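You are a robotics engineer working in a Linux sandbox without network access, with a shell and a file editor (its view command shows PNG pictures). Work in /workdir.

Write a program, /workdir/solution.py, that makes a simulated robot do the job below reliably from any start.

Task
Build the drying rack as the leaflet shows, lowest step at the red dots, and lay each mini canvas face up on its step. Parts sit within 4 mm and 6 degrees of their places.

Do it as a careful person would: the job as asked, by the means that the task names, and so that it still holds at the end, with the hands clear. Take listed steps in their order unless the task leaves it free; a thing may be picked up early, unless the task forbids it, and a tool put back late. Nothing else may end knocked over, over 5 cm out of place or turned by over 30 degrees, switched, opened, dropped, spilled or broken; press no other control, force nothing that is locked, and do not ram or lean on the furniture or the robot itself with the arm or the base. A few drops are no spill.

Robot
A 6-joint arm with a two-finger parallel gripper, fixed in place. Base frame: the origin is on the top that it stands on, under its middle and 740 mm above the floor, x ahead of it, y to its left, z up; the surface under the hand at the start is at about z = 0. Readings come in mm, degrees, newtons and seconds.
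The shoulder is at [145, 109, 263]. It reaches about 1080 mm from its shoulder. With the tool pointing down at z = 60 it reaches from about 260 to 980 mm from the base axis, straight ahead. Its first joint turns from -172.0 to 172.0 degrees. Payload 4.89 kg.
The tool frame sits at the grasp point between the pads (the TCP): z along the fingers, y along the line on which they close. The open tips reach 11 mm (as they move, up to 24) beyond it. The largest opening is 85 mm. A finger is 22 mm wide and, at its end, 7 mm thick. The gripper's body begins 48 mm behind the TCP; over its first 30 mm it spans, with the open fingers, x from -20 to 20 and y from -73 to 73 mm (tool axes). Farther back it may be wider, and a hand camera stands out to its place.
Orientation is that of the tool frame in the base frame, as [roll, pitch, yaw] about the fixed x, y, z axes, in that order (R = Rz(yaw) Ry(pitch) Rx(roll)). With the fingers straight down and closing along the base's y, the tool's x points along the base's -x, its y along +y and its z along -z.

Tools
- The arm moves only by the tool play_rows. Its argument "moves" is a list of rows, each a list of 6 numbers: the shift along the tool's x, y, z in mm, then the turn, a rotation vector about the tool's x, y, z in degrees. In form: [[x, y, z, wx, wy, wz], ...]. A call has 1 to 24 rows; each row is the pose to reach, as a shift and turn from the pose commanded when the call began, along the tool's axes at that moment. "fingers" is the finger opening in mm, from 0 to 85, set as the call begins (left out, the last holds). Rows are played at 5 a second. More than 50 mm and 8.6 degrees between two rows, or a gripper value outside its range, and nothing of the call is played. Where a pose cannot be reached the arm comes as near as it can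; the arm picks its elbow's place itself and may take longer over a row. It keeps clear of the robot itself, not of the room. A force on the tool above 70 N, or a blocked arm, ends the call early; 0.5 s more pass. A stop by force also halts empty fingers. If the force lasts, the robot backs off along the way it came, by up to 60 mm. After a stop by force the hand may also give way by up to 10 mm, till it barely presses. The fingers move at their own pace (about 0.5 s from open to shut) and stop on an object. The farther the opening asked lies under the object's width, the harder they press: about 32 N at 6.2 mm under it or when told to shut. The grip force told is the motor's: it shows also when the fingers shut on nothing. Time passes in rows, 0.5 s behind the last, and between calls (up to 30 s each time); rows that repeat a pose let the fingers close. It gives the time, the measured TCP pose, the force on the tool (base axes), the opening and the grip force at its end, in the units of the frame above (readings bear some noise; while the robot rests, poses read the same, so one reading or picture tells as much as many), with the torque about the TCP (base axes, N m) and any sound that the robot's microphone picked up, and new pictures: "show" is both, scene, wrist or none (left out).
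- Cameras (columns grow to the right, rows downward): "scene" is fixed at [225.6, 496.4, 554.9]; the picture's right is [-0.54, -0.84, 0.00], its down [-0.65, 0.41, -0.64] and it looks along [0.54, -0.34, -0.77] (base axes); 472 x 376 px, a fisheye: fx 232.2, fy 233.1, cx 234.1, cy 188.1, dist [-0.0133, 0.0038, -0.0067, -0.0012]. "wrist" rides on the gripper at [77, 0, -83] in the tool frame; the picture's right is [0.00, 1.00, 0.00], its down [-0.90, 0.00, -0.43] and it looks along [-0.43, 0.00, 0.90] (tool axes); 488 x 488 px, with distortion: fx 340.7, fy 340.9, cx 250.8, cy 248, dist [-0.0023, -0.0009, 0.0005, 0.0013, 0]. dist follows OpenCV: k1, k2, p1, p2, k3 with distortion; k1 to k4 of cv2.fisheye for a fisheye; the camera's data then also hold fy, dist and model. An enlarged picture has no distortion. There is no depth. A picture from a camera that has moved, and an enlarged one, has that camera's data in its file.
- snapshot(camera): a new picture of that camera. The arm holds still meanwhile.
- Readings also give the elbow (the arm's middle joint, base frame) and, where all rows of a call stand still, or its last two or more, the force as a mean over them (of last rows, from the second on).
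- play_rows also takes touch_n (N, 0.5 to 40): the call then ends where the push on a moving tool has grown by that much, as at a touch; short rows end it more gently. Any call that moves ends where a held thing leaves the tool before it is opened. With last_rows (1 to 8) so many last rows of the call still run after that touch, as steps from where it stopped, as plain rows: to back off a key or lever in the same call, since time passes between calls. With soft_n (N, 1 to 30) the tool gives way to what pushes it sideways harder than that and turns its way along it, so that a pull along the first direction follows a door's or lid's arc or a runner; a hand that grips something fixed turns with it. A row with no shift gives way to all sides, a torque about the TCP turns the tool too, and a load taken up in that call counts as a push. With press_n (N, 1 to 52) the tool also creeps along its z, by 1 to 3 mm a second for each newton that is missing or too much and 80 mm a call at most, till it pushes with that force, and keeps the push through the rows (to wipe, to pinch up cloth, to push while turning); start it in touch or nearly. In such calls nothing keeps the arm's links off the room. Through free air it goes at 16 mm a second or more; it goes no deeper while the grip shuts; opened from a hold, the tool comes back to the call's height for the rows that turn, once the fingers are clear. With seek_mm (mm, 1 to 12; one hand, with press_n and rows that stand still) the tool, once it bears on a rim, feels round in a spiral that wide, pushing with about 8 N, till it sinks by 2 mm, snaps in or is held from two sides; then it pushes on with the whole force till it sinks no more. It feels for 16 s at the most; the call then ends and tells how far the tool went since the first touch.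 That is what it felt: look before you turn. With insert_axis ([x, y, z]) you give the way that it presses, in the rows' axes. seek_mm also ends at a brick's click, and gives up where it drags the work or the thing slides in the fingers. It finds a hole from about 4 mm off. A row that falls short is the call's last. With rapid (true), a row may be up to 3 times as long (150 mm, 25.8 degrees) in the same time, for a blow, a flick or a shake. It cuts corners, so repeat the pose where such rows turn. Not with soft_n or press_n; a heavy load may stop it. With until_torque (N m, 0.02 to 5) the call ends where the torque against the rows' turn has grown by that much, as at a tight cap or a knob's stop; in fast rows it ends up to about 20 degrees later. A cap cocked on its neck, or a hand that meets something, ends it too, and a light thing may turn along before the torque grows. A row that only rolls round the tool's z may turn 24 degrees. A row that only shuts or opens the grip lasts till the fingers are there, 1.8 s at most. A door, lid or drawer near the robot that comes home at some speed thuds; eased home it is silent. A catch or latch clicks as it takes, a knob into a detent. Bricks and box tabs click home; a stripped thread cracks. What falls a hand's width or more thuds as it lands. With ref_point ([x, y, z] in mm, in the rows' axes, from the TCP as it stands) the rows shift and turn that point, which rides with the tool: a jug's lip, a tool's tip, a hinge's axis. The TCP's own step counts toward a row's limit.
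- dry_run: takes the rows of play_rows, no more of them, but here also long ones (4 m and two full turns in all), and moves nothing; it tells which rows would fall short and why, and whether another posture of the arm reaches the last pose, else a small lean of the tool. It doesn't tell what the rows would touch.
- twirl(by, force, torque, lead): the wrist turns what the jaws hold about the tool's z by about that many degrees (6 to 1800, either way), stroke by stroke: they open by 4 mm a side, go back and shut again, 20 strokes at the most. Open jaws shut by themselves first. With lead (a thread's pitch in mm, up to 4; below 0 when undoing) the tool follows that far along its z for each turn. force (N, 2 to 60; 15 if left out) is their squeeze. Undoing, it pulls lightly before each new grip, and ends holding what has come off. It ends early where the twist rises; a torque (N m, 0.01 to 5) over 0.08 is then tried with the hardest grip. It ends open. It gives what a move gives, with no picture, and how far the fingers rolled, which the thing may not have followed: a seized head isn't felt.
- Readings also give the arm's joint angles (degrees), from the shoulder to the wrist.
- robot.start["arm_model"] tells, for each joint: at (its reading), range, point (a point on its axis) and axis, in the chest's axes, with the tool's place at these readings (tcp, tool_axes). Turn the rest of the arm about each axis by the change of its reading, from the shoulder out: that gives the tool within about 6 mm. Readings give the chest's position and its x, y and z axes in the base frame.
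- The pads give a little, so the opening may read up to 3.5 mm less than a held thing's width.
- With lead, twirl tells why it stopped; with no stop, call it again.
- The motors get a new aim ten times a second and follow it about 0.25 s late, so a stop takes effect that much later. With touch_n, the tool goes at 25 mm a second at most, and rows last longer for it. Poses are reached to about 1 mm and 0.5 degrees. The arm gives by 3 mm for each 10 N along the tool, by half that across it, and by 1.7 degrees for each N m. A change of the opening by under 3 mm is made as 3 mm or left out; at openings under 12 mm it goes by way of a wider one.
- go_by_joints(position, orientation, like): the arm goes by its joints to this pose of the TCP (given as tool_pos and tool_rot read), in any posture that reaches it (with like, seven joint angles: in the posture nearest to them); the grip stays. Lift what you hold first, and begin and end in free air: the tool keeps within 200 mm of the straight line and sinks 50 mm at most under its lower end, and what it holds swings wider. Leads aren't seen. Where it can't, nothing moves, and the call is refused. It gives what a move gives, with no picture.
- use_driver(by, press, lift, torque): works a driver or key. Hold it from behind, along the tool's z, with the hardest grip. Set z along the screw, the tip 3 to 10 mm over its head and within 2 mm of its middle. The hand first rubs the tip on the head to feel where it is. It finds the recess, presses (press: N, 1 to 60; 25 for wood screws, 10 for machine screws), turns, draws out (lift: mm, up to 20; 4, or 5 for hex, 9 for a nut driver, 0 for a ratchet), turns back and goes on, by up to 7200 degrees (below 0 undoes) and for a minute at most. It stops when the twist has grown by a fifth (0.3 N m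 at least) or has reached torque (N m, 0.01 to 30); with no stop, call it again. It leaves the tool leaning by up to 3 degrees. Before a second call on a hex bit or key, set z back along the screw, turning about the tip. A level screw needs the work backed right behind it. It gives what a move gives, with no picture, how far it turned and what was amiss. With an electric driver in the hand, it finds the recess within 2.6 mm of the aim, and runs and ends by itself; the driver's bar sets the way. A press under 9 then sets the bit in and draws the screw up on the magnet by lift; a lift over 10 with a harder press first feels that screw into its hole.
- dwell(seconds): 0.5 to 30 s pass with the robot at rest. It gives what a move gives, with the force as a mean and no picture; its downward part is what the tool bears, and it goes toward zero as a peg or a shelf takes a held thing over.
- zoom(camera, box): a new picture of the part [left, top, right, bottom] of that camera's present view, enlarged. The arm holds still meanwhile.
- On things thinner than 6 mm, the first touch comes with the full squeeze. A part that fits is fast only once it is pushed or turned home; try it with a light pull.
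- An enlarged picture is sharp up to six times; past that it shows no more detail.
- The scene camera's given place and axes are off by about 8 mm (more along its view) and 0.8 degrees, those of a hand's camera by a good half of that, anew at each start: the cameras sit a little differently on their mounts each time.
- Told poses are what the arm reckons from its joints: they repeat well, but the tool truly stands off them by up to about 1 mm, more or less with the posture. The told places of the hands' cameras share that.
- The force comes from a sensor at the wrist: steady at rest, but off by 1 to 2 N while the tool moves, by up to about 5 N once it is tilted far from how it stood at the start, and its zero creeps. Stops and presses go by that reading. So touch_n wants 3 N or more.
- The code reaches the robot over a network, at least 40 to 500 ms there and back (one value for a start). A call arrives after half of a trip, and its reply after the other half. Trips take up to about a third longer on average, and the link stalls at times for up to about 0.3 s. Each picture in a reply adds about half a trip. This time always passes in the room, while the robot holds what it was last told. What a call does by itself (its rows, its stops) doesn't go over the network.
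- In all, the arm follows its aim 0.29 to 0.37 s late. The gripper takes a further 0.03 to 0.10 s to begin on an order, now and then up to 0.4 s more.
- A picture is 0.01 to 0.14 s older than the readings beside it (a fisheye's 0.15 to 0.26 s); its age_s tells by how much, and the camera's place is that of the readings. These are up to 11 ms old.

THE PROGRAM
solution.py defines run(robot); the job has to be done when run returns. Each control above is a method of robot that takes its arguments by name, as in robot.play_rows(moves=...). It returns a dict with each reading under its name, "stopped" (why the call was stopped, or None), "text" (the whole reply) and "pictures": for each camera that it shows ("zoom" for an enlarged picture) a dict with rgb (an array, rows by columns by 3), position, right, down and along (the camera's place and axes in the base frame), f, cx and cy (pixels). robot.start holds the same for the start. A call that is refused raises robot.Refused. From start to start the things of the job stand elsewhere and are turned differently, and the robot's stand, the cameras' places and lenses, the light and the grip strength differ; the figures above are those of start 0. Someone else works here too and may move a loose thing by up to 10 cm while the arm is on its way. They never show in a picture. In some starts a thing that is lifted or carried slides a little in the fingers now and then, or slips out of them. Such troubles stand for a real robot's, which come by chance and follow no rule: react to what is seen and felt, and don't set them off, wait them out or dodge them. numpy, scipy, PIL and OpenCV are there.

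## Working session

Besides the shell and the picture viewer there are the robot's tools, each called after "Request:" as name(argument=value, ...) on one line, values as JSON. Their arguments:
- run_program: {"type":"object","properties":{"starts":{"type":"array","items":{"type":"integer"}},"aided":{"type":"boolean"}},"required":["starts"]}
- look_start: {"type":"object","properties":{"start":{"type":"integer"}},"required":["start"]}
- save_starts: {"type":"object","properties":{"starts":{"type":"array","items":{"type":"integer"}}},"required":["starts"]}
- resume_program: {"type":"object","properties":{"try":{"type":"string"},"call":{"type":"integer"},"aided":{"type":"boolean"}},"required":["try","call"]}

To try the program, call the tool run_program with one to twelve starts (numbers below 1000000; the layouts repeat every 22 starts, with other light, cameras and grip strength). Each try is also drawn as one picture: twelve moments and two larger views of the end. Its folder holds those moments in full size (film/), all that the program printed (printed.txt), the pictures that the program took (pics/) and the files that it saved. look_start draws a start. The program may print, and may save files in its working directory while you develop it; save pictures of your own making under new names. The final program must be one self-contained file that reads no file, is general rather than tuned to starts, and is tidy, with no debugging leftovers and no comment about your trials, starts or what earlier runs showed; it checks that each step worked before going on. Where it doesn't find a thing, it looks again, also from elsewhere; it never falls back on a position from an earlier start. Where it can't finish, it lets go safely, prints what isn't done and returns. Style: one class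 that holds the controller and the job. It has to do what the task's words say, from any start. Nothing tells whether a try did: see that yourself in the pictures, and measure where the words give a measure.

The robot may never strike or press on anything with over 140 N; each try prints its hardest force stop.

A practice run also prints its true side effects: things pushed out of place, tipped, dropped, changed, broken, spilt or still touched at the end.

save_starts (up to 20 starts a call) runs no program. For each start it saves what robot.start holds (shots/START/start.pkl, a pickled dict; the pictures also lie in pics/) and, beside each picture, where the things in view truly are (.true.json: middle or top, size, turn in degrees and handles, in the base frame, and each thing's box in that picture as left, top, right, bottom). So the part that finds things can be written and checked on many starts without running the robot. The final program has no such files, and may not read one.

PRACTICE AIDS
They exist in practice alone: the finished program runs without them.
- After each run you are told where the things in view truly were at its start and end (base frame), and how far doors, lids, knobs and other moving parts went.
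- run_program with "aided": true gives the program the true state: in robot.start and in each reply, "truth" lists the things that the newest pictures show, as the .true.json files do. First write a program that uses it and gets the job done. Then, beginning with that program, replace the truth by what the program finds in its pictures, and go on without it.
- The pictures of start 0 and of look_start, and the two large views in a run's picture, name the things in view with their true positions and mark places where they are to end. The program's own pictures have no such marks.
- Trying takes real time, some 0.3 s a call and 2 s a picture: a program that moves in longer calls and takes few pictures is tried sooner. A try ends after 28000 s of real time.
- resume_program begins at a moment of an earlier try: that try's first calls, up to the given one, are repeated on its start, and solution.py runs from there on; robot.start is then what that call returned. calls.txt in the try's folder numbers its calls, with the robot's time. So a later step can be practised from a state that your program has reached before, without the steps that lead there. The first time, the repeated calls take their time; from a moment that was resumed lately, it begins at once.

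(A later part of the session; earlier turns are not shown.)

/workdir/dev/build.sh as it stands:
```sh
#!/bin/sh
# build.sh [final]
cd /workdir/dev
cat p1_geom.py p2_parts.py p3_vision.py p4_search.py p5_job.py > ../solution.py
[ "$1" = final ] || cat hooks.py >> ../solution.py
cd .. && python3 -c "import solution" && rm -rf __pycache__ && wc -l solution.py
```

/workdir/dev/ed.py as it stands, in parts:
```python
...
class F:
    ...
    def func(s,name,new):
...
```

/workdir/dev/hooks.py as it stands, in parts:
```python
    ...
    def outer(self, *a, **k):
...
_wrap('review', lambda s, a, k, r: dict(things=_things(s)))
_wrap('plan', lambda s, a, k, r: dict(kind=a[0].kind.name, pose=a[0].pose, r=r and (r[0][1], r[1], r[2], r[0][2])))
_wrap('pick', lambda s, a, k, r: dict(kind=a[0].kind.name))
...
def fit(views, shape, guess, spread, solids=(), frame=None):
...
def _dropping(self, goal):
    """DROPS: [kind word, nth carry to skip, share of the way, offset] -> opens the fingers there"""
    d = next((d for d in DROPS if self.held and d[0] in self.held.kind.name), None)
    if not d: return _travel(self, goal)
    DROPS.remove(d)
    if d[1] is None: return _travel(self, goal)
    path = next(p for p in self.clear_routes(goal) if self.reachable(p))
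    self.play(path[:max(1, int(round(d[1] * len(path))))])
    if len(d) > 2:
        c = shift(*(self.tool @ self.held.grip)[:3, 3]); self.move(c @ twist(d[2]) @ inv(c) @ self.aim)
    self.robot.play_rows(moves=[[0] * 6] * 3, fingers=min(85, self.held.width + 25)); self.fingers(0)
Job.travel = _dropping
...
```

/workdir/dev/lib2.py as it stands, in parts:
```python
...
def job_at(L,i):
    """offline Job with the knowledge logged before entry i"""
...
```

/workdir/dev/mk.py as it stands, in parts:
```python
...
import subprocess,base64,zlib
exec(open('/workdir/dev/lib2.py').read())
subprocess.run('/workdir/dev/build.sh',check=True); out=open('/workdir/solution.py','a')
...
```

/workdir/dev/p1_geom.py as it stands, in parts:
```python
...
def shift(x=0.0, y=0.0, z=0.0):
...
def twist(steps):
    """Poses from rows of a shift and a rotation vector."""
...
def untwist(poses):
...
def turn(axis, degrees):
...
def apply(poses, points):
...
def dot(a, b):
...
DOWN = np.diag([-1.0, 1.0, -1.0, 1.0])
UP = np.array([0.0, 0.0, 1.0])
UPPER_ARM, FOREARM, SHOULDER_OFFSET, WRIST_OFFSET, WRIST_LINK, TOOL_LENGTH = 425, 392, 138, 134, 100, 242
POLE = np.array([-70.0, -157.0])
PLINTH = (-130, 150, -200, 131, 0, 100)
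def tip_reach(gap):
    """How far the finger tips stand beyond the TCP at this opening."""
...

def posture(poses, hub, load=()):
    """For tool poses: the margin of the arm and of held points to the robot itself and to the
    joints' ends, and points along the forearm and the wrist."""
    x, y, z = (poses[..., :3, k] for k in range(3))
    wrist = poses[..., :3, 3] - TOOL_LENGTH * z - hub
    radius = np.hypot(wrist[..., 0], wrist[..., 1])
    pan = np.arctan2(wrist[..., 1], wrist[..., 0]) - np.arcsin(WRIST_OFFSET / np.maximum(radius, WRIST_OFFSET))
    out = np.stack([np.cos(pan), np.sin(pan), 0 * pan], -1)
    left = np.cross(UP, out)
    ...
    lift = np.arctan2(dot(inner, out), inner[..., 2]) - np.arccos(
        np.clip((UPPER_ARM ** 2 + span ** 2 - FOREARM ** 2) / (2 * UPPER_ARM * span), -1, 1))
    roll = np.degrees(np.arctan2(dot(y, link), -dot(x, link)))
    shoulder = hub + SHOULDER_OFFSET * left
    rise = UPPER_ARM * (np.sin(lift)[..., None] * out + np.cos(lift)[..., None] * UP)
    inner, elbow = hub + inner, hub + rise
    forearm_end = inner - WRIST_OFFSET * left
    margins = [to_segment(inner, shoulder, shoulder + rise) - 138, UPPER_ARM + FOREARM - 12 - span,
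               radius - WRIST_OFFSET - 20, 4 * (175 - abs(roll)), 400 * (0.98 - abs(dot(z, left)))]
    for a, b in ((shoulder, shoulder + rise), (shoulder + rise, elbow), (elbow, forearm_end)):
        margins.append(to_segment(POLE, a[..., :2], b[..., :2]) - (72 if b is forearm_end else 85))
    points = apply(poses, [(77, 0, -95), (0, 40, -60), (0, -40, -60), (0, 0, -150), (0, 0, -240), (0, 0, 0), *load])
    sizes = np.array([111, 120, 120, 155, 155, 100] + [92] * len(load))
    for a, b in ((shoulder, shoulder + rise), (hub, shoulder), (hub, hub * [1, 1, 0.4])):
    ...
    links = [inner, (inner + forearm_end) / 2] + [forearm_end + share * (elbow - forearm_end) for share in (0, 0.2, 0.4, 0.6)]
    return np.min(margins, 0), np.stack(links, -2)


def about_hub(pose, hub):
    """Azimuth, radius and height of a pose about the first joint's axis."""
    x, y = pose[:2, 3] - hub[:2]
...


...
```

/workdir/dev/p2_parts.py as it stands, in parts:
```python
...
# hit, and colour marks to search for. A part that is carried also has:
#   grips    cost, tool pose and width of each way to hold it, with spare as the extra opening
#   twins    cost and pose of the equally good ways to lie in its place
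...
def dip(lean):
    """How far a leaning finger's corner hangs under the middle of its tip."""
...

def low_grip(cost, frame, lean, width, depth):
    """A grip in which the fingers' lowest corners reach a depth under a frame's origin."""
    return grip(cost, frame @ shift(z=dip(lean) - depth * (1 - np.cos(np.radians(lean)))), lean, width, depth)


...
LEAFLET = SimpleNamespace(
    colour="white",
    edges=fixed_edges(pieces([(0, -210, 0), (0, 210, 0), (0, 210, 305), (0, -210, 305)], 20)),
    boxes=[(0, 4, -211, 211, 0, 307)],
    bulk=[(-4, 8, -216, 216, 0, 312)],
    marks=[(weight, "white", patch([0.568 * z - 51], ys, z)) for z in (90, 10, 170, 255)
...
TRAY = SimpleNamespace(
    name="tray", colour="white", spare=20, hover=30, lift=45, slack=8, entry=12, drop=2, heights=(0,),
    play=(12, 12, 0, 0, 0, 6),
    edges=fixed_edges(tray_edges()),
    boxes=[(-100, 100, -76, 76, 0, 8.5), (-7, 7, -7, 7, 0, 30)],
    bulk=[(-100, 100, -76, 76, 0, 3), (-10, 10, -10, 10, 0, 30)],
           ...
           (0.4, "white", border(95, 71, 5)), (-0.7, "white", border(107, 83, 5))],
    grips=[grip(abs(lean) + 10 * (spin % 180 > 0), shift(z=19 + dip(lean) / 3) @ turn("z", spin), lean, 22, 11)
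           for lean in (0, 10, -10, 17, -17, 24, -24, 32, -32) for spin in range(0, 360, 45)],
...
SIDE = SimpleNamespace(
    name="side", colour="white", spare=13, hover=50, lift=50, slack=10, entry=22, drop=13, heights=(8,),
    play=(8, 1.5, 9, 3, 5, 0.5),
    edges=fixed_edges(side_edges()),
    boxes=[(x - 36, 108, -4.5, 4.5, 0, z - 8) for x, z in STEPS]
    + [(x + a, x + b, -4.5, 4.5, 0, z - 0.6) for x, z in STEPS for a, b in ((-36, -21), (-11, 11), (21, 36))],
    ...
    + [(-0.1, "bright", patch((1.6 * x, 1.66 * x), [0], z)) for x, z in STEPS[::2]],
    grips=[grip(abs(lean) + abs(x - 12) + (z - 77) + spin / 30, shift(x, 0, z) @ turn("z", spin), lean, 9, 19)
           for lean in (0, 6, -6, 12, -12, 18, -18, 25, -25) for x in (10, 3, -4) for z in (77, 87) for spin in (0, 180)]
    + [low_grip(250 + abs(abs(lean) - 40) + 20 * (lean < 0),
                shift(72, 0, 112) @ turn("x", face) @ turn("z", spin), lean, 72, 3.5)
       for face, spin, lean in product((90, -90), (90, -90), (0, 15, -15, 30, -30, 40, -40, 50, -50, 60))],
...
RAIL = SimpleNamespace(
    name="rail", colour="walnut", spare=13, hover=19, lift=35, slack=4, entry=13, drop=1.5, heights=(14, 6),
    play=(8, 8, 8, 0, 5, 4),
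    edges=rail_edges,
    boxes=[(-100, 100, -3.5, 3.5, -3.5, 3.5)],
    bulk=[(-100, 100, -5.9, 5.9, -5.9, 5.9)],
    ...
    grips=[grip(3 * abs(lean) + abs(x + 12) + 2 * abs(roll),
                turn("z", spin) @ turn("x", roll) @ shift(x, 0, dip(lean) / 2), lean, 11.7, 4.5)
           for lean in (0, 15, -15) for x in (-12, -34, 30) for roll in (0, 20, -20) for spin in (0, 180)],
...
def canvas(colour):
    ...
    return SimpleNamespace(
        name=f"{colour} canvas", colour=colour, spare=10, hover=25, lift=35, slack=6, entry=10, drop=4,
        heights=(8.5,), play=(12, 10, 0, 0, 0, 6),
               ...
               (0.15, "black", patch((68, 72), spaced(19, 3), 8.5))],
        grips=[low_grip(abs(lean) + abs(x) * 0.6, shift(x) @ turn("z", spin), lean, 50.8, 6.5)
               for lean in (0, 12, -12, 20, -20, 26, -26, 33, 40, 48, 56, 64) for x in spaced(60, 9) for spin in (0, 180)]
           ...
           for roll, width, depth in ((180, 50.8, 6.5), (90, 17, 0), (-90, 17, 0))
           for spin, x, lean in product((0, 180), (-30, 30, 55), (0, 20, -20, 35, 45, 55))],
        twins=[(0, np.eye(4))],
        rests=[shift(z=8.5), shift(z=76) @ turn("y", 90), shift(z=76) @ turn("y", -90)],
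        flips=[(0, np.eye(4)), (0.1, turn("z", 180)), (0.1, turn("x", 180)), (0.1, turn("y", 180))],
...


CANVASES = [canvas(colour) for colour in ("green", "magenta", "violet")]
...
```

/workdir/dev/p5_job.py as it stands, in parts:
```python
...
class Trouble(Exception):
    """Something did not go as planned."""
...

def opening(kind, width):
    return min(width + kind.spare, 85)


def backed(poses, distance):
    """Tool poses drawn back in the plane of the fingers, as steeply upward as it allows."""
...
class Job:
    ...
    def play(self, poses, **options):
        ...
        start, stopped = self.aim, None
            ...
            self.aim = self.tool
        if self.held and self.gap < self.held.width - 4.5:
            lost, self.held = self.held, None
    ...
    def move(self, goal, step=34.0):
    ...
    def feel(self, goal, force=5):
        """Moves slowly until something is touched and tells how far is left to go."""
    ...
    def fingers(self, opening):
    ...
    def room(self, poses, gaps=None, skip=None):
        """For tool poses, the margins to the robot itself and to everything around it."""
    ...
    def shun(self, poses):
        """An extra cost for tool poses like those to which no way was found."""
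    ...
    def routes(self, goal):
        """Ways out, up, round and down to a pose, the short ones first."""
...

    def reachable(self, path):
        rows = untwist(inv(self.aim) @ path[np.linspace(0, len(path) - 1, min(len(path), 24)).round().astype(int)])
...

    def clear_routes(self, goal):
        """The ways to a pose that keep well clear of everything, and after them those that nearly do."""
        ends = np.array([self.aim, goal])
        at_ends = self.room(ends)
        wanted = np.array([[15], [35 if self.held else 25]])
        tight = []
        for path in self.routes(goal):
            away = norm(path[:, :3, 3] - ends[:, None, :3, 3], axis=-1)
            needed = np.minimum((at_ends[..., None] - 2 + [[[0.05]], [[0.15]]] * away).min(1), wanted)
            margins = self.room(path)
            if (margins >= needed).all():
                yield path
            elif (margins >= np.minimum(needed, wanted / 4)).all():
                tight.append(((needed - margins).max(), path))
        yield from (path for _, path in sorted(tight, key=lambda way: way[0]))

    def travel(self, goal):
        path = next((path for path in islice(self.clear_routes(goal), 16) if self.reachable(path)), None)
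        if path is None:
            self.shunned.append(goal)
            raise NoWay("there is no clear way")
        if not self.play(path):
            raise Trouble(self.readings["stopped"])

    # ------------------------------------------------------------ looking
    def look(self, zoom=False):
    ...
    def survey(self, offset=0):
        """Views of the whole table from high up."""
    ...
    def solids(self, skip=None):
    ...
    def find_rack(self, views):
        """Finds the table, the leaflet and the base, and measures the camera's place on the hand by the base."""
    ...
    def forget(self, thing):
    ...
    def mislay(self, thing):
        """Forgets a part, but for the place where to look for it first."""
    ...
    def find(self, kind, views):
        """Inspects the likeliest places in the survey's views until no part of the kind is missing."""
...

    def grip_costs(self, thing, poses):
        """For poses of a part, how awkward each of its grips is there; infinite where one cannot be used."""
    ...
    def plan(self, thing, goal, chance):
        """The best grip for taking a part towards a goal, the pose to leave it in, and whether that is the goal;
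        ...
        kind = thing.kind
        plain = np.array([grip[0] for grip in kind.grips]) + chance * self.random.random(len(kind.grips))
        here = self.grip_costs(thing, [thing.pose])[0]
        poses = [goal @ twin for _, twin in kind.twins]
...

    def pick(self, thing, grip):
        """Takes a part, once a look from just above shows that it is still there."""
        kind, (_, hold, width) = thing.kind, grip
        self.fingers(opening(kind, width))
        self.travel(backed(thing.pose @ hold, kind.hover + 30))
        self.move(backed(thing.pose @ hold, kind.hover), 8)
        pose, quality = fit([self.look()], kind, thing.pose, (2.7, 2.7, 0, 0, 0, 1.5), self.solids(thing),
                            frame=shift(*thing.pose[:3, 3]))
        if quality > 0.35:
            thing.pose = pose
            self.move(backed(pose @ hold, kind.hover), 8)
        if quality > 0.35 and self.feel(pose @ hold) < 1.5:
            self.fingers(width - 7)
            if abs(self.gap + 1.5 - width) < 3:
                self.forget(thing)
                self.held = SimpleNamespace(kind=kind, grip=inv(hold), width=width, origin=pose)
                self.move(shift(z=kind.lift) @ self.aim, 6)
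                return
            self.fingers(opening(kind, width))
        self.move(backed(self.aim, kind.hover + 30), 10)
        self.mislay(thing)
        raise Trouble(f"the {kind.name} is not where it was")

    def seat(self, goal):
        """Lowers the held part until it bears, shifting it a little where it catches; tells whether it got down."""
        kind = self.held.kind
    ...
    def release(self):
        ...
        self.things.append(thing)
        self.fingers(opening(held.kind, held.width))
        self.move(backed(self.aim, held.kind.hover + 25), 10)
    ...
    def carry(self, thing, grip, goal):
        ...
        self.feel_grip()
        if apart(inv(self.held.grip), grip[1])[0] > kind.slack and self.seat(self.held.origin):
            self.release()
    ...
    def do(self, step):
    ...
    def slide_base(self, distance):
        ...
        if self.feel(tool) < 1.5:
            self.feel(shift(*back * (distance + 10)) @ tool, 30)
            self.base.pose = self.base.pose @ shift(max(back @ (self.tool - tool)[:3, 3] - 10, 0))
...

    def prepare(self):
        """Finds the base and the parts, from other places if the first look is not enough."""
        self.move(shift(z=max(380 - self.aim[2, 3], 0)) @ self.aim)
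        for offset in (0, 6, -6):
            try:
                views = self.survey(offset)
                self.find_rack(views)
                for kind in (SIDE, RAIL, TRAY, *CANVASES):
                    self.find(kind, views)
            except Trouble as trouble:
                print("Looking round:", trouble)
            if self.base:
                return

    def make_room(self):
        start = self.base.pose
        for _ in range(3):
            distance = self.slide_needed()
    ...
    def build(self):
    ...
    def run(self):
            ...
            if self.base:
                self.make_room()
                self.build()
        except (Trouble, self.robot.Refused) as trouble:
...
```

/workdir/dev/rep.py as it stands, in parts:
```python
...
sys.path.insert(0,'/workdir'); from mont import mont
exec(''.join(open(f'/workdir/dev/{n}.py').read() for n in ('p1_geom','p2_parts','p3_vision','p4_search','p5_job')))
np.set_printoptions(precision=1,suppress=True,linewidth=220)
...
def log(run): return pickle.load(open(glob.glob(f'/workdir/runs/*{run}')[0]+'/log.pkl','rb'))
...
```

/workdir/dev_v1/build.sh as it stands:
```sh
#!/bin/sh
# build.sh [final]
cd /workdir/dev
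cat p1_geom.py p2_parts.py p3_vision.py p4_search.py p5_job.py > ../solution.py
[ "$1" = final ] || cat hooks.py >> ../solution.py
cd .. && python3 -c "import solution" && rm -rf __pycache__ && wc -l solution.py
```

```bash
cd /workdir && cat > /tmp/a.py <<'E'
exec(open('/workdir/dev/lib2.py').read())
L=log('020_start17')
src=open('/workdir/dev/p1_geom.py').read()
exec(src[src.index('def posture'):src.index('def about_hub')].replace('def posture','def parts').replace('return np.min(margins, 0), np.stack(links, -2)','return np.array(margins),roll,np.degrees(pan)'))
j=job_at(L,643); P=L[643]['x']; g,goal=P['r'][:2]
j.forget([t for t in j.things if t.kind is CANVASES[0]][0]); j.held=SimpleNamespace(kind=CANVASES[0],grip=L[659]['x']['grip']); j.aim=L[659]['tool']; j.gap=50.7
G=shift(z=35)@goal@inv(j.held.grip); print(j.room(np.array([j.aim,G])), about_hub(j.aim,j.hub), about_hub(G,j.hub))
load=apply(j.held.grip,CANVASES[0].edges(UP).mean(1)[::2])
R=sorted(((j.room(p).min(),k,p) for k,p in enumerate(j.routes(G))),key=lambda x:-x[0])
for m,k,p in R[:3]:
    r=j.room(p); w=r.min(0).argmin(); print(k,len(p),w,r.min(1),about_hub(p[w],j.hub),parts(p[w][None],j.hub,load)[0][:,0].round())
print(j.walls)
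for t in j.things:
    if t.kind in (LEAFLET,): print(untwist(t.pose))
E
python3 /tmp/a.py 2>&1 | tail -8
```

```text
[[25.6 17.4]
 [18.2 19.5]] [-92.9 502.4  60.2] [-41.1 235.6 145.1]
1 29 17 [ 0.2 -2.1] [-58.6 325.5 150. ] [145. 483. 246. 604. 293. 209. 103.  43. 138. 138. 183.  84.]
8 31 5 [-3.8 18.2] [-92.9 502.4 190. ] [254. 237. 481. 676. 363. 134.  -4.   9. 290. 319. 325. 285.]
22 31 5 [-3.8 18.2] [-92.9 502.4 190. ] [254. 237. 481. 676. 363. 134.  -4.   9. 290. 319. 325. 285.]
[(array([903.,  33.]), array([-0.7, -0.7])), (array([-441., -300.]), array([0.7, 0.7])), (array([ 132., -852.]), array([-0.7,  0.7]))]
[ 327.7 -341.    -0.    11.9   28.   -45. ]
```

```bash
cd /workdir && cat > /tmp/a.py <<'E'
exec(open('/workdir/dev/lib2.py').read())
L=log('020_start17')
src=open('/workdir/dev/p1_geom.py').read()
exec(src[src.index('def posture'):src.index('def about_hub')].replace('def posture','def parts').replace('return np.min(margins, 0), np.stack(links, -2)','return np.array(margins),roll,np.degrees(pan)'))
j=job_at(L,643)
V=shift(-167,-351,8.5)@turn('z',17)
rows=[]
for x,lean,skew,spin in product((45,60,68),(48,56,64,70,76),(0,-10,-20,-30,-40),(0,180)):
    T=V@low_grip(0,shift(x)@turn('z',skew+spin),lean*(1 if spin==0 else -1),50.8,6.5)[1]
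    W=np.array([T,backed(T,25),backed(T,55)]); r=j.room(W,(85,50.8))
    m,ro,p=parts(W,j.hub)
    rows.append((min(r[0].min(),20)+10*min(r[1].min(),0),x,lean,skew,spin,r[0].round(),r[1].round(),m.min(1).argmin(),p[0].round(),ro[0].round()))
for r in sorted(rows,key=lambda r:-r[0])[:22]: print(*r[1:])
print([ (r[1:]) for r in sorted(rows,key=lambda r:-r[0]) if r[3]==0][:2])
for i,e in enumerate(L[:170]):
    if e['f']=='reachable' and e['x'] is not True and L[i-1]['f']!='reachable':
        m,ro,p=parts(e['x']['goal'][None],j.hub); print(i,m[:,0].round(),p,e['x']['goal'][:3,3])
E
python3 /tmp/a.py 2>&1 | tail -32; cat dev/reach.py | head -40
```

```text
45 56 -30 0 [37. 37. 25.] [ 2. 27. 56.] 6 -107.0 -97.0
45 64 -40 0 [36. 36. 30.] [ 2. 27. 57.] 6 -105.0 -71.0
45 70 -40 0 [22. 22. 22.] [ 2. 27. 57.] 4 -103.0 -63.0
60 56 -30 0 [41. 41. 28.] [ 2. 27. 56.] 6 -105.0 -93.0
60 64 -40 0 [38. 38. 32.] [ 2. 27. 57.] 6 -103.0 -67.0
60 70 -40 0 [24. 24. 24.] [ 2. 27. 57.] 4 -101.0 -59.0
68 56 -30 0 [43. 43. 29.] [ 2. 27. 54.] 6 -104.0 -91.0
68 64 -30 0 [33. 33. 33.] [ 1. 20. 46.] 4 -101.0 -85.0
68 64 -40 0 [39. 39. 33.] [ 2. 27. 57.] 6 -102.0 -65.0
68 70 -40 0 [25. 25. 25.] [ 2. 27. 57.] 4 -100.0 -56.0
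68 56 -40 0 [54. 34. 13.] [ 2. 27. 57.] 6 -104.0 -75.0
68 70 -30 0 [17. 17. 17.] [-0. 13. 36.] 4 -99.0 -79.0
60 56 -40 0 [53. 32. 11.] [ 2. 27. 57.] 6 -105.0 -76.0
60 64 -30 0 [33. 33. 33.] [-1. 17. 42.] 4 -102.0 -88.0
45 56 -40 0 [51. 30.  8.] [ 2. 27. 57.] 6 -107.0 -79.0
68 48 -20 0 [7. 7. 7.] [ 2. 27. 45.] 7 -108.0 -112.0
68 76 -30 0 [5. 5. 5.] [ 2. 13. 29.] 4 -98.0 -71.0
60 76 -30 0 [5. 5. 5.] [ 1.  8. 26.] 4 -99.0 -75.0
60 48 -20 0 [4. 4. 4.] [ 2. 27. 47.] 7 -110.0 -114.0
68 48 -30 0 [27. 25.  0.] [ 2. 27. 53.] 6 -107.0 -97.0
60 48 -30 0 [24. 23. -2.] [ 2. 27. 55.] 6 -108.0 -98.0
45 76 -30 0 [4. 4. 4.] [-1.  1. 15.] 4 -101.0 -83.0
[(68, 48, 0, 180, array([-20., -20., -20.]), array([-27.,  -2.,  28.]), np.int64(7), np.float64(-115.0), np.float64(37.0)), (68, 48, 0, 0, array([-20., -20., -20.]), array([-27.,  -2.,  28.]), np.int64(7), np.float64(-115.0), np.float64(-143.0))]
140 [171. 446. 246. 508. 275.  80. 141.  49. 192. 192. 216. 154.] [-165.9] [-213.6 -279.7  242.7]
149 [ 97. 545. 138. 522. 275.  80. 271.  48. 111. 110. 143. 130.] [-165.8] [-156.2 -265.9  243.7]
157 [192. 413. 281. 191. 311.  98. 121.  26. 238. 238. 267. 177.] [-158.5] [-225.3 -309.6  247.1]
import pickle,numpy as np
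from scipy.optimize import minimize
D=[d for d in pickle.load(open('runs/005_start0/dry.pkl','rb')) if 'row 1' not in d[2] and 'row 2' not in d[2] and 'joint' not in d[2]]
p=np.array([d[0] for d in D]);R=np.array([d[1] for d in D]);bad=np.array(['row 3' in d[2] for d in D])
N=lambda v:np.linalg.norm(v,axis=-1);dot=lambda a,b:(a*b).sum(-1)
def seg(p,a,b):
    t=np.clip(dot(p-a,b-a)/(dot(b-a,b-a)+1e-9),0,1);return N(p-a-t[...,None]*(b-a))
O=np.array([60,0,263.]);W=p-242*R[:,:,2]-O;r=N(W[:,:2]);k=r>140
p,R,bad,W,r=p[k],R[k],bad[k],W[k],r[k]
j1=np.arctan2(W[:,1],W[:,0])-np.arcsin(134/r);z=0*j1
e=np.stack([np.cos(j1),np.sin(j1),z],1);n=np.stack([-e[:,1],e[:,0],z],1)
a=np.cross(R[:,:,2],n);a/=N(a)[:,None];w1=W-100*a;rho,h=dot(w1,e),w1[:,2];d=np.maximum(np.hypot(rho,h),40)
j2=np.arctan2(rho,h)-np.arccos(np.clip((425**2+d*d-392**2)/(2*425*d),-1,1))
sh=O+138*n;top=sh+425*(np.sin(j2)[:,None]*e+np.cos(j2)[:,None]*[0,0,1]);el=top-131*n;w1=w1+O;w0=w1-127*n
P=lambda v:p+R@np.array(v,float)
def terms(x):
    q=x[:2];arm=lambda c:np.minimum.reduce([seg(c,sh,top),seg(c,O+0*sh,sh),seg(c,O+0*sh,O+0*sh-[0,0,163])])
    box=lambda c:N(np.maximum(np.stack([c[:,0]-x[8],np.maximum(c[:,1]-x[9],x[11]-c[:,1]),c[:,2]-x[12]],1),0))
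    return dict(pu=seg(q,sh[:,:2],top[:,:2])-x[2],pe=np.minimum(seg(q,el[:,:2],top[:,:2]),seg(q,el[:,:2],w0[:,:2]))-x[3],w1=seg(w1,sh,top)-x[4],
      cam=arm(P([77,0,-95]))-x[5],body=np.minimum.reduce([arm(P([0,s,-60])) for s in(-40,40)])-x[6],wr=np.minimum(arm(P([0,0,-150])),arm(P([0,0,-240])))-x[7],
      st=np.minimum.reduce([box(P(v)) for v in([0,0,0],[77,0,-95],[0,0,-90])])-x[10])
def loss(x):
    m=np.minimum.reduce(list(terms(x).values()));return np.log1p(np.exp(np.clip(np.where(bad,m,-m)/4,-30,5))).sum()
best=None
for q in ([-70,-157],):
    x=np.array(q+[85,85,138,111,120,155,150,131,50,-200,100.])
    for _ in range(3): x=minimize(loss,x,method='Powell').x
    if best is None or loss(x)<loss(best): best=x
x=best;T=terms(x);m=np.minimum.reduce(list(T.values()))
print(np.round(x),loss(x),'bad with m>0:',np.sort(np.round(m[bad&(m>0)])),'ok with m<0',np.sort(np.round(m[~bad&(m<0)])))
for i in np.where(bad&(m>10))[0][:8]: print(np.round(p[i]),round(np.degrees(j1[i])),round(np.degrees(j2[i])),{k:round(v[i]) for k,v in T.items()})
```

```bash
cd /workdir && python3 - <<'E'
import sys; sys.path.insert(0,'dev'); from ed import F
with F('p1_geom') as f:
    f.rep('4 * (175 - abs(roll)), 400 * (0.98 - abs(dot(z, left)))]','4 * (175 - abs(roll)), 400 * (0.98 - abs(dot(z, left))),\n               6 * (np.degrees(pan) - LEAST_PAN)]')
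    f.rep('POLE = np.array([-70.0, -157.0])','POLE, LEAST_PAN = np.array([-70.0, -157.0]), -114')
    f.s+='''

def bent(path, shortfall, random):
    """A path with the same ends, bent bit by bit so as to lessen the shortfall of room along it."""
    halves = path[:-1] @ twist(untwist(inv(path[:-1]) @ path[1:]) / 2)
    path = np.insert(path, np.arange(1, len(path)), halves, 0)
    rows, lack, failures = np.arange(len(path)), shortfall(path), 0
    for _ in range(500):
        if lack.max() < 0.5 or failures > 80:
            break
        middle = random.choice(rows, p=lack / lack.sum())
        bump = np.clip(1 - abs(rows - middle) / random.uniform(4, 24), 0, np.minimum(rows, rows[::-1]) / 4)
        trial = path @ twist(np.outer(bump, random.normal(0, (14, 14, 14, 2, 2, 2))))
        steps = untwist(inv(trial[:-1]) @ trial[1:])
        failures += 1
        if norm(steps[:, :3], axis=1).max() < 36 and norm(steps[:, 3:], axis=1).max() < 7:
            trial_lack = shortfall(trial)
            if norm(trial_lack) < norm(lack):
                path, lack, failures = trial, trial_lack, 0
    return path
'''
with F('p2_parts') as f:
    f.top('grip','''
def grip(cost, frame, lean, gaps, overlap, skew=0):
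    """A grip with the pads at a frame's origin and the tips by the overlap beyond; the gaps are those of the
    open and of the shut fingers. A skewed grip turns the part as it shuts."""
    tool = turn("y", lean) @ DOWN @ shift(z=overlap - tip_reach(gaps[1]))
    return SimpleNamespace(cost=cost, gaps=gaps, hold=frame @ tool, take=frame @ turn("z", skew) @ tool)
''')
    f.top('low_grip','''
def low_grip(cost, frame, lean, gaps, depth, skew=0):
    """A grip in which the fingers' lowest corners reach a depth under a frame's origin."""
    return grip(cost, frame @ shift(z=dip(lean) - depth * (1 - np.cos(np.radians(lean)))), lean, gaps, depth, skew)
''')
    f.rep('#   grips    cost, tool pose and width of each way to hold it, with spare as the extra opening','#   grips    the ways to hold it')
    f.rep(' spare=20,',''); f.rep('"white", spare=13,','"white",'); f.rep(' spare=13,',''); f.rep(' spare=10,','')
    f.rep('lean, 22, 11)','lean, (42, 22), 11)'); f.rep('lean, 9, 19)','lean, (22, 9), 19)'); f.rep('lean, 72, 3.5)','lean, (85, 72), 3.5)')
    f.rep('lean, 11.7, 4.5)','lean, (25, 11.7), 4.5)'); f.rep('lean, 50.8, 6.5)','lean, (61, 50.8), 6.5)')
    f.rep('''lean, width, depth)
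           for roll, width, depth in ((180, 50.8, 6.5), (90, 17, 0), (-90, 17, 0))''','''lean, gaps, depth)
           for roll, gaps, depth in ((180, (61, 50.8), 6.5), (90, (28, 17), 0), (-90, (28, 17), 0))''')
    f.rep('''(0, 20, -20, 35, 45, 55))],''','''(0, 20, -20, 35, 45, 55))]
        + [low_grip(200 + lean + abs(skew), turn("z", spin) @ shift(58), lean, (85, 50.8), 6.5, skew)
           for spin, lean, skew in product((0, 180), (30, 48, 56, 64), (15, -15, 30, -30))],''')
with F('p5_job') as f:
    f.rep('''

def opening(kind, width):
    return min(width + kind.spare, 85)
''','')
    f.rep('self.held.width - 4.5','self.held.gaps[1] - 4.5')
    f.rep('self.fingers(opening(held.kind, held.width))','self.fingers(held.gaps[0])')
    f.rep('grip[1])[0] > kind.slack','grip.hold)[0] > kind.slack')
    f.rep('self.feel(shift(*back * (distance + 10)) @ tool, 30)','self.feel(shift(*back * (distance + 13)) @ tool, 30)')
    f.func('clear_routes','''
    def clear_routes(self, goal):
        """The ways to a pose that keep well clear of everything, and after them those that nearly do."""
        ends = np.array([self.aim, goal])
        at_ends = self.room(ends)
        wanted = np.array([[15], [35 if self.held else 25]])

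        def shortfall(path, most=wanted):
            away = norm(path[:, :3, 3] - ends[:, None, :3, 3], axis=-1)
            needed = np.minimum((at_ends[..., None] - 2 + [[[0.05]], [[0.15]]] * away).min(1), most)
            return (np.maximum(needed - self.room(path), 0) * [[2], [1]]).sum(0)

        tight = []
        for path in self.routes(goal):
            lack = norm(shortfall(path))
            if lack:
                tight.append((lack, path))
            else:
                yield path
        for rank, (_, path) in enumerate(sorted(tight, key=itemgetter(0))[:12]):
            path = bent(path, shortfall, self.random) if rank < 3 else path
            if not shortfall(path, wanted / 4).any():
                yield path
''')
    f.func('grip_costs','''
    def grip_costs(self, thing, poses, taking=False):
        """For poses of a part, how awkward each of its grips is there; infinite where one cannot be used."""
        kind = thing.kind
        tools = np.array(poses)[:, None] @ np.array([grip.take if taking else grip.hold for grip in kind.grips])
        costs = np.full(tools.shape[:2], np.inf)
        for gaps in {grip.gaps for grip in kind.grips}:
            usable = [grip.gaps == gaps for grip in kind.grips] & (tools[..., 2, 2] < -0.3) & (abs(tools[..., 2, 1]) < 0.8)
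            usable[usable] = (self.room(tools[usable], gaps, thing) > [[1], [-0.5]]).all(0)
            way = np.array([backed(tools[usable], distance) for distance in (0, kind.hover, kind.hover + 30)]
                           + [shift(z=kind.lift + height) @ tools[usable] for height in (0, 80)])
            own, free = self.room(way, gaps, thing)
            awkward = (3 * np.maximum(18 - own[:-1].min(0), 0) + 6 * np.maximum(5 - free[:-1].min(0), 0)
                       + 2 * np.clip(20 - free[-1], 0, 30) + self.shun(way[2]))
            costs[usable] = np.where((own[:-1].min(0) > 1) & (free[:-1].min(0) > -0.5), awkward, np.inf)
        return costs
''')
    f.rep('[grip[0] for grip in kind.grips]','[grip.cost for grip in kind.grips]')
    f.rep('self.grip_costs(thing, [thing.pose])[0]','self.grip_costs(thing, [thing.pose], taking=True)[0]')
    f.func('pick','''
    def pick(self, thing, grip):
        """Takes a part, once a look from just above shows that it is still there."""
        kind, (opening, width) = thing.kind, grip.gaps
        self.fingers(opening)
        self.travel(backed(thing.pose @ grip.take, kind.hover + 30))
        self.move(backed(thing.pose @ grip.take, kind.hover), 8)
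        pose, quality = fit([self.look()], kind, thing.pose, (2.7, 2.7, 0, 0, 0, 1.5), self.solids(thing),
                            frame=shift(*thing.pose[:3, 3]))
        if quality > 0.35:
            thing.pose = pose
            self.move(backed(pose @ grip.take, kind.hover), 8)
        if quality > 0.35 and self.feel(pose @ grip.take) < 1.5:
            self.fingers(width - 7)
            if abs(self.gap + 1.5 - width) < 3:
                self.forget(thing)
                self.held = SimpleNamespace(kind=kind, grip=inv(grip.hold), gaps=grip.gaps,
                                            origin=pose @ grip.take @ inv(grip.hold))
                self.move(shift(z=kind.lift) @ self.aim, 6)
                return
            self.fingers(opening)
        self.move(backed(self.aim, kind.hover + 30), 10)
        self.mislay(thing)
        raise Trouble(f"the {kind.name} is not where it was")
''')
    f.func('prepare','''
    def prepare(self):
        """Finds the base and the parts, from other places if the first look is not enough."""
        self.move(shift(z=max(380 - self.aim[2, 3], 0)) @ self.aim)
        for offset in (0, 6, -6):
            try:
                views = self.survey(offset)
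                self.find_rack(views)
                break
            except Trouble as trouble:
                print("Looking round:", trouble)
        else:
            raise Trouble("the base is not to be found")
        for kind in (SIDE, RAIL, TRAY, *CANVASES):
            with suppress(Trouble):
                self.find(kind, views)
''')
    f.rep('''            if self.base:
                self.make_room()
                self.build()''','''            self.make_room()
            self.build()''')
with F('hooks') as f:
    f.rep("(r[0][1], r[1], r[2], r[0][2])","(r[0].take, r[1], r[2], r[0].gaps)")
    f.rep("self.held.width + 25","self.held.gaps[1] + 25")
E
cat > /tmp/a.py <<'E'
exec(open('/workdir/dev/lib2.py').read())
import time
L=log('020_start17')
j=job_at(L,643); P=L[643]['x']; g,goal=P['r'][:2]
j.forget([t for t in j.things if t.kind is CANVASES[0]][0]); j.held=SimpleNamespace(kind=CANVASES[0],grip=L[659]['x']['grip']); j.aim=L[659]['tool']; j.gap=50.7
G=shift(z=35)@goal@inv(j.held.grip)
t0=time.time(); p=next(j.clear_routes(G)); print(time.time()-t0,len(p)); print(j.room(p).round())
j.held=None
V=SimpleNamespace(kind=CANVASES[2],pose=shift(-167,-351,8.5)@turn('z',197)); j.things.append(V)
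t0=time.time(); g,p,fin=j.plan(V,j.base.pose@j.steps[-1].place,0); print(time.time()-t0,g.cost,untwist(p),fin)
print([(i,e['x']['kind']) for i,e in enumerate(L) if e['f']=='do'][:10])
E
python3 /tmp/a.py 2>&1 | tail -12
```

```text
8.349397420883179 63
[[ 19.  22.  26.  29.  30.  29.  29.  25.  22.  21.  17.  15.  16.  17.  20.  22.  22.  23.  24.  26.  28.  29.  32.  34.  36.  38.  40.  43.  45.  47.  50.  52.  55.  58.  61.  64.  67.  69.  72.  75.  78.  80.  83.
   84.  85.  85.  84.  82.  80.  77.  75.  72.  68.  63.  58.  52.  46.  42.  40.  36.  25.  22.  17.]
 [ 22.  26.  31.  33.  37.  44.  51.  60.  68.  76.  81.  84.  89.  91.  94.  98. 102. 108. 114. 122. 130. 120. 109.  99.  88.  79.  71.  65.  62.  62.  61.  61.  61.  61.  61.  61.  61.  62.  63.  63.  64.  65.  66.
   67.  70.  69.  69.  66.  66.  65.  64.  63.  58.  52.  46.  43.  44.  46.  49.  42.  30.  21.  20.]]
0.33167433738708496 286 [ 345.5 -250.8  150.7    0.    -0.1   45. ] True
[(276, 'tray'), (319, 'side'), (362, 'side'), (405, 'rail'), (448, 'rail'), (491, 'rail'), (534, 'rail'), (577, 'rail'), (620, 'rail'), (661, 'green canvas')]
```

```bash
cd /workdir && python3 dev/mk.py 020_start17 620
```

```text
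1481 solution.py
resume at call 393 do rail
```

Request:
resume_program(try="020_start17", call=393, aided=true)

```text
start 17: the program ran to its end; ended at 1731 s after 367 calls; force stops 0; side effects: none; picture: runs/021_start17/film.png
truly, at the start (base frame, mm): drip tray middle [92.0, -297.0, 15.0], turned -137.0 degrees; stepped side middle [434.0, -50.0, 72.0], turned -133.0 degrees; stepped side middle [404.0, -83.0, 72.0], turned -133.0 degrees; wooden rail middle [400.0, 195.0, 14.0], turned -110.0 degrees; wooden rail middle [434.0, 183.0, 14.0], turned -110.0 degrees; wooden rail middle [468.0, 170.0, 14.0], turned -110.0 degrees; wooden rail middle [501.0, 158.0, 14.0], turned -110.0 degrees; wooden rail middle [535.0, 145.0, 14.0], turned -110.0 degrees; wooden rail middle [569.0, 133.0, 14.0], turned -110.0 degrees; green mini canvas middle [35.0, -494.0, 9.0], turned -99.0 degrees; magenta mini canvas middle [140.0, -601.0, 9.0], turned -126.0 degrees; violet mini canvas middle [-167.0, -351.0, 9.0], turned 17.0 degrees; side stand middle [419.0, -67.0, 13.0], turned -133.0 degrees; leaflet middle [395.0, -413.0, 133.0], turned -136.0 degrees; oak base middle [267.0, -172.0, 18.0], turned -135.0 degrees; rail cradle middle [484.0, 164.0, 7.0], turned -20.0 degrees
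truly, at the end (base frame, mm): drip tray middle [293.0, -198.0, 44.0], turned -135.0 degrees; stepped side middle [357.0, -138.0, 77.0], turned -135.0 degrees; stepped side middle [232.0, -262.0, 77.0], turned -135.0 degrees; wooden rail middle [284.0, -189.0, 107.0], turned 45.0 degrees; wooden rail middle [255.0, -160.0, 77.0], turned 45.0 degrees; wooden rail middle [306.0, -211.0, 107.0], turned 45.0 degrees; wooden rail middle [334.0, -239.0, 137.0], turned 45.0 degrees; wooden rail middle [357.0, -262.0, 137.0], turned 45.0 degrees; green mini canvas middle [243.0, -150.0, 91.0], turned -135.0 degrees; magenta mini canvas middle [294.0, -200.0, 121.0], turned -135.0 degrees; violet mini canvas middle [-167.0, -351.0, 9.0], turned 17.0 degrees; oak base middle [294.0, -200.0, 18.0], turned -135.0 degrees
Taking up the violet canvas again: the violet canvas is not where it was
Taking up the violet canvas again: the violet canvas is not where it was
Taking up the violet canvas again: the violet canvas is not where it was
Taking up the violet canvas again: the violet canvas is not where it was
Taking up the violet canvas again: the violet canvas is not where it was
Taking up the violet canvas again: there is no clear way
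Taking up the violet canvas again: the violet canvas is not where it was
Taking up the violet canvas again: the violet canvas is not where it was
Taking up the violet canvas again: the violet canvas is not where it was
Not in place: violet canvas
```

```bash
cd /workdir && python3 dev/rep.py 021_start17 | grep -v -E "fit rail|fit side|fit tray" | cut -c1-230 | tail -48
```

```text
354  search violet 44 [1.14]
355  fit violet canvas [44, 45, 46, 47] q0.57 moved [ 3.   2.4 -0.   0.   0.  -1.2] [0.2 0.2 -0.5 p0.0 y-0.2]
356 RECOVER cpu7  [(array([-167.1, -351.2,    8.5]), 'tilt 0 yaw -163')] truth [([-167.0, -351.0, 9.0], 17.0, 0)]
357 PLAN violet canvas True grip [  68.     5.8  -14.    71.5   19.2 -134.5] to [ 345.5 -250.8  150.7    0.    -0.1   45. ] cpu0
358  play {'fingers': 85} left [-0.5 -0.3 -0.4] gap 85.0 [-1.9, -0.6, -0.8]  
364  fit violet canvas [48] q0.56 moved [-0.7 -0.2  0.  -0.  -0.  -0.1] [-0.5 -0.0 -0.5 p0.0 y-0.3]
366  play {'touch_n': 5} left [-0.2 -0.4  5.3] gap 85.0 [-2.3, -1.3, -1.0]  
368 PICK t1446 call 644 cpu8 Trouble('the violet canvas is not where it was')
369 DO t1446 call 644 cpu21 Trouble('the violet canvas is not where it was')
378  hunt [49, 50] [array([-147.2, -351.4,   41. ])]
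395  hunt [51, 52, 53, 54] [array([-163.7, -350.3,   13.7])]
402  search violet 51 [1.14]
403  fit violet canvas [51, 52, 53, 54] q0.55 moved [ 3.1  2.4  0.   0.   0.  -1.2] [0.3 0.2 -0.5 p0.0 y-0.2]
404 RECOVER cpu6  [(array([-167.2, -351.2,    8.5]), 'tilt 0 yaw -163')] truth [([-167.0, -351.0, 9.0], 17.0, 0)]
405 PLAN violet canvas True grip [  68.8    6.3  -12.3   81.1   21.7 -129.8] to [ 345.5 -250.8  150.7    0.    -0.1   45. ] cpu0
406  play {'fingers': 85} left [0.3 0.7 0.6] gap 85.0 [-2.6, -0.3, -1.1]  
407  short would fall short: row 21, 22, 23, 24 (row 21: the arm would meet the robot's body; short by 22.0 mm and 0.0 degrees; no clear posture reaches the last pose from here; it does with the tool turned by [7.0, 9.0, -10.0] de
423 TRAVEL t1500 call 682 cpu3 NoWay('there is no clear way')
424 PICK t1500 call 682 cpu3 NoWay('there is no clear way')
425 DO t1500 call 682 cpu15 NoWay('there is no clear way')
426 PLAN violet canvas True grip [  68.     5.8  -14.    71.5   19.2 -134.5] to [ 345.5 -250.8  150.7    0.    -0.1   45. ] cpu0
427  play {'fingers': 85} left [0.3 0.7 0.6] gap 85.0 [-2.3, -0.5, -1.3]  
433  fit violet canvas [55] q0.57 moved [ 1.  -0.2 -0.  -0.   0.  -0. ] [1.2 -0.0 -0.5 p0.0 y-0.2]
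435  play {'touch_n': 5} left [-0.4 -0.1  7.1] gap 85.0 [-2.0, -1.9, -1.2]  
437 PICK t1549 call 694 cpu6 Trouble('the violet canvas is not where it was')
438 DO t1549 call 694 cpu6 Trouble('the violet canvas is not where it was')
447  hunt [56, 57] [array([-146.3, -351.7,   43.3])]
464  hunt [58, 59, 60, 61] [array([-164.3, -350.2,   13.2])]
471  search violet 58 [1.15]
472  fit violet canvas [58, 59, 60, 61] q0.56 moved [ 3.2  2.4 -0.   0.   0.  -1.2] [0.4 0.2 -0.5 p0.0 y-0.2]
473 RECOVER cpu5  [(array([-167.3, -351.3,    8.5]), 'tilt 0 yaw -163')] truth [([-167.0, -351.0, 9.0], 17.0, 0)]
474 PLAN violet canvas True grip [  68.     5.8  -14.    71.5   19.2 -134.5] to [ 345.5 -250.8  150.7    0.    -0.1   45. ] cpu0
475  play {'fingers': 85} left [ 0.1 -0.3  0. ] gap 85.0 [-2.4, -0.5, -1.7]  
481  fit violet canvas [62] q0.56 moved [ 1.1 -0.1 -0.  -0.   0.  -0.1] [1.5 0.1 -0.5 p0.0 y-0.3]
483  play {'touch_n': 5} left [0.3 0.5 7.1] gap 85.0 [-1.8, -1.9, -0.6]  
485 PICK t1640 call 727 cpu5 Trouble('the violet canvas is not where it was')
486 DO t1640 call 727 cpu16 Trouble('the violet canvas is not where it was')
495  hunt [63, 64] [array([-148.5, -351.2,   39.4])]
512  hunt [65, 66, 67, 68] [array([-163.5, -350.3,   13.5])]
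519  search violet 65 [1.14]
520  fit violet canvas [65, 66, 67, 68] q0.55 moved [ 5.8  1.5  0.   0.   0.  -1.3] [0.1 0.2 -0.5 p0.0 y-0.3]
521 RECOVER cpu5  [(array([-167.1, -351.2,    8.5]), 'tilt 0 yaw -163')] truth [([-167.0, -351.0, 9.0], 17.0, 0)]
522 PLAN violet canvas True grip [  68.     5.8  -14.    71.5   19.2 -134.5] to [ 345.5 -250.8  150.7    0.    -0.1   45. ] cpu0
523  play {'fingers': 85} left [-0.1  0.5 -0. ] gap 85.0 [-1.7, -1.0, -0.6]  
529  fit violet canvas [69] q0.58 moved [ 1.3 -0.3 -0.  -0.   0.  -0. ] [1.4 -0.1 -0.5 p0.0 y-0.3]
531  play {'touch_n': 5} left [-0.3  0.1  6.7] gap 85.0 [-2.4, -1.6, -1.2]  
533 PICK t1730 call 760 cpu6 Trouble('the violet canvas is not where it was')
534 DO t1730 call 760 cpu16 Trouble('the violet canvas is not where it was')
```

```bash
cd /workdir && python3 - <<'E'
exec(open('/workdir/dev/lib2.py').read())
L=log('021_start17')
for i,e in enumerate(L):
    if e['f']=='plan' and 'violet' in e['x']['kind']: print(i,untwist(inv(DOWN)@e['x']['r'][0]))
    if e['f']=='play' and 'touch_n' in e['x']['opt'] and i>120: print(i,(e['tool']-e['x']['goal'])[:3,3],e['x']['goal'][:3,3],e['stopped'],e['force'])
E
sed -n '/^643 /,/^645 /p' runs/021_start17/calls.txt
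```

```text
165 [  68.     5.8  -14.    71.5   19.2 -134.5]
174 [-0.3  0.2  6.6] [-101.8 -337.4   22.5] None [-1.8, -1.8, -1.1]
213 [  68.     5.8  -14.    71.5   19.2 -134.5]
222 [0.6 0.1 6. ] [-101.8 -337.6   22.5] None [-1.9, -1.7, -0.7]
261 [  68.     5.8  -14.    71.5   19.2 -134.5]
270 [-0.3 -0.   6. ] [-101.5 -337.3   22.5] None [-2.1, -1.8, -1.0]
309 [  68.     5.8  -14.    71.5   19.2 -134.5]
318 [-0.2  0.1  6.1] [-101.5 -337.4   22.5] None [-1.8, -1.6, -1.3]
357 [  68.     5.8  -14.    71.5   19.2 -134.5]
366 [-0.2 -0.4  5.3] [ -99.8 -336.8   22.5] None [-2.3, -1.3, -1.0]
405 [  68.8    6.3  -12.3   81.1   21.7 -129.8]
426 [  68.     5.8  -14.    71.5   19.2 -134.5]
435 [-0.4 -0.1  7.1] [-101.4 -337.2   22.5] None [-2.0, -1.9, -1.2]
474 [  68.     5.8  -14.    71.5   19.2 -134.5]
483 [0.3 0.5 7.1] [-101.7 -337.4   22.5] None [-1.8, -1.9, -0.6]
522 [  68.     5.8  -14.    71.5   19.2 -134.5]
531 [-0.3  0.1  6.7] [-101.6 -337.3   22.5] None [-2.4, -1.6, -1.2]
643 1443.9 s play_rows
644 1446.4 s play_rows
645 1452.4 s dry_run
```

```bash
cd /workdir && python3 dev/mk.py 021_start17 369 '
def SCRIPT(j):
    V=shift(-167,-351,8.5)@turn("z",17); out=[]
    for x,lean,skew,up in product((40,58,68),(40,46,52,58),(-15,-22,-30,-38),(0,15,35,55)):
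        T=shift(z=up)@V@low_grip(0,shift(x),lean,(85,50.8),6.5,skew).take
        t=j.robot.dry_run(moves=[untwist(inv(j.aim)@T).tolist()])["text"]
        out.append(((x,lean,skew,up),T,t))
    pickle.dump(out,open("dry.pkl","wb"))
'
```

```text
1481 solution.py
resume at call 644 do violet canvas
```

Request:
resume_program(try="021_start17", call=644, aided=true)

```text
start 17: the program ran to its end; ended at 1497 s after 192 calls; force stops 0; side effects: none; picture: runs/022_start17/film.png
truly, at the start (base frame, mm): drip tray middle [92.0, -297.0, 15.0], turned -137.0 degrees; stepped side middle [434.0, -50.0, 72.0], turned -133.0 degrees; stepped side middle [404.0, -83.0, 72.0], turned -133.0 degrees; wooden rail middle [400.0, 195.0, 14.0], turned -110.0 degrees; wooden rail middle [434.0, 183.0, 14.0], turned -110.0 degrees; wooden rail middle [468.0, 170.0, 14.0], turned -110.0 degrees; wooden rail middle [501.0, 158.0, 14.0], turned -110.0 degrees; wooden rail middle [535.0, 145.0, 14.0], turned -110.0 degrees; wooden rail middle [569.0, 133.0, 14.0], turned -110.0 degrees; green mini canvas middle [35.0, -494.0, 9.0], turned -99.0 degrees; magenta mini canvas middle [140.0, -601.0, 9.0], turned -126.0 degrees; violet mini canvas middle [-167.0, -351.0, 9.0], turned 17.0 degrees; side stand middle [419.0, -67.0, 13.0], turned -133.0 degrees; leaflet middle [395.0, -413.0, 133.0], turned -136.0 degrees; oak base middle [267.0, -172.0, 18.0], turned -135.0 degrees; rail cradle middle [484.0, 164.0, 7.0], turned -20.0 degrees
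truly, at the end (base frame, mm): drip tray middle [293.0, -198.0, 44.0], turned -135.0 degrees; stepped side middle [357.0, -138.0, 77.0], turned -135.0 degrees; stepped side middle [232.0, -262.0, 77.0], turned -135.0 degrees; wooden rail middle [284.0, -189.0, 107.0], turned 45.0 degrees; wooden rail middle [255.0, -160.0, 77.0], turned 45.0 degrees; wooden rail middle [306.0, -211.0, 107.0], turned 45.0 degrees; wooden rail middle [334.0, -239.0, 137.0], turned 45.0 degrees; wooden rail middle [357.0, -262.0, 137.0], turned 45.0 degrees; green mini canvas middle [243.0, -150.0, 91.0], turned -135.0 degrees; magenta mini canvas middle [294.0, -200.0, 121.0], turned -135.0 degrees; violet mini canvas middle [-167.0, -351.0, 9.0], turned 17.0 degrees; oak base middle [294.0, -200.0, 18.0], turned -135.0 degrees
```

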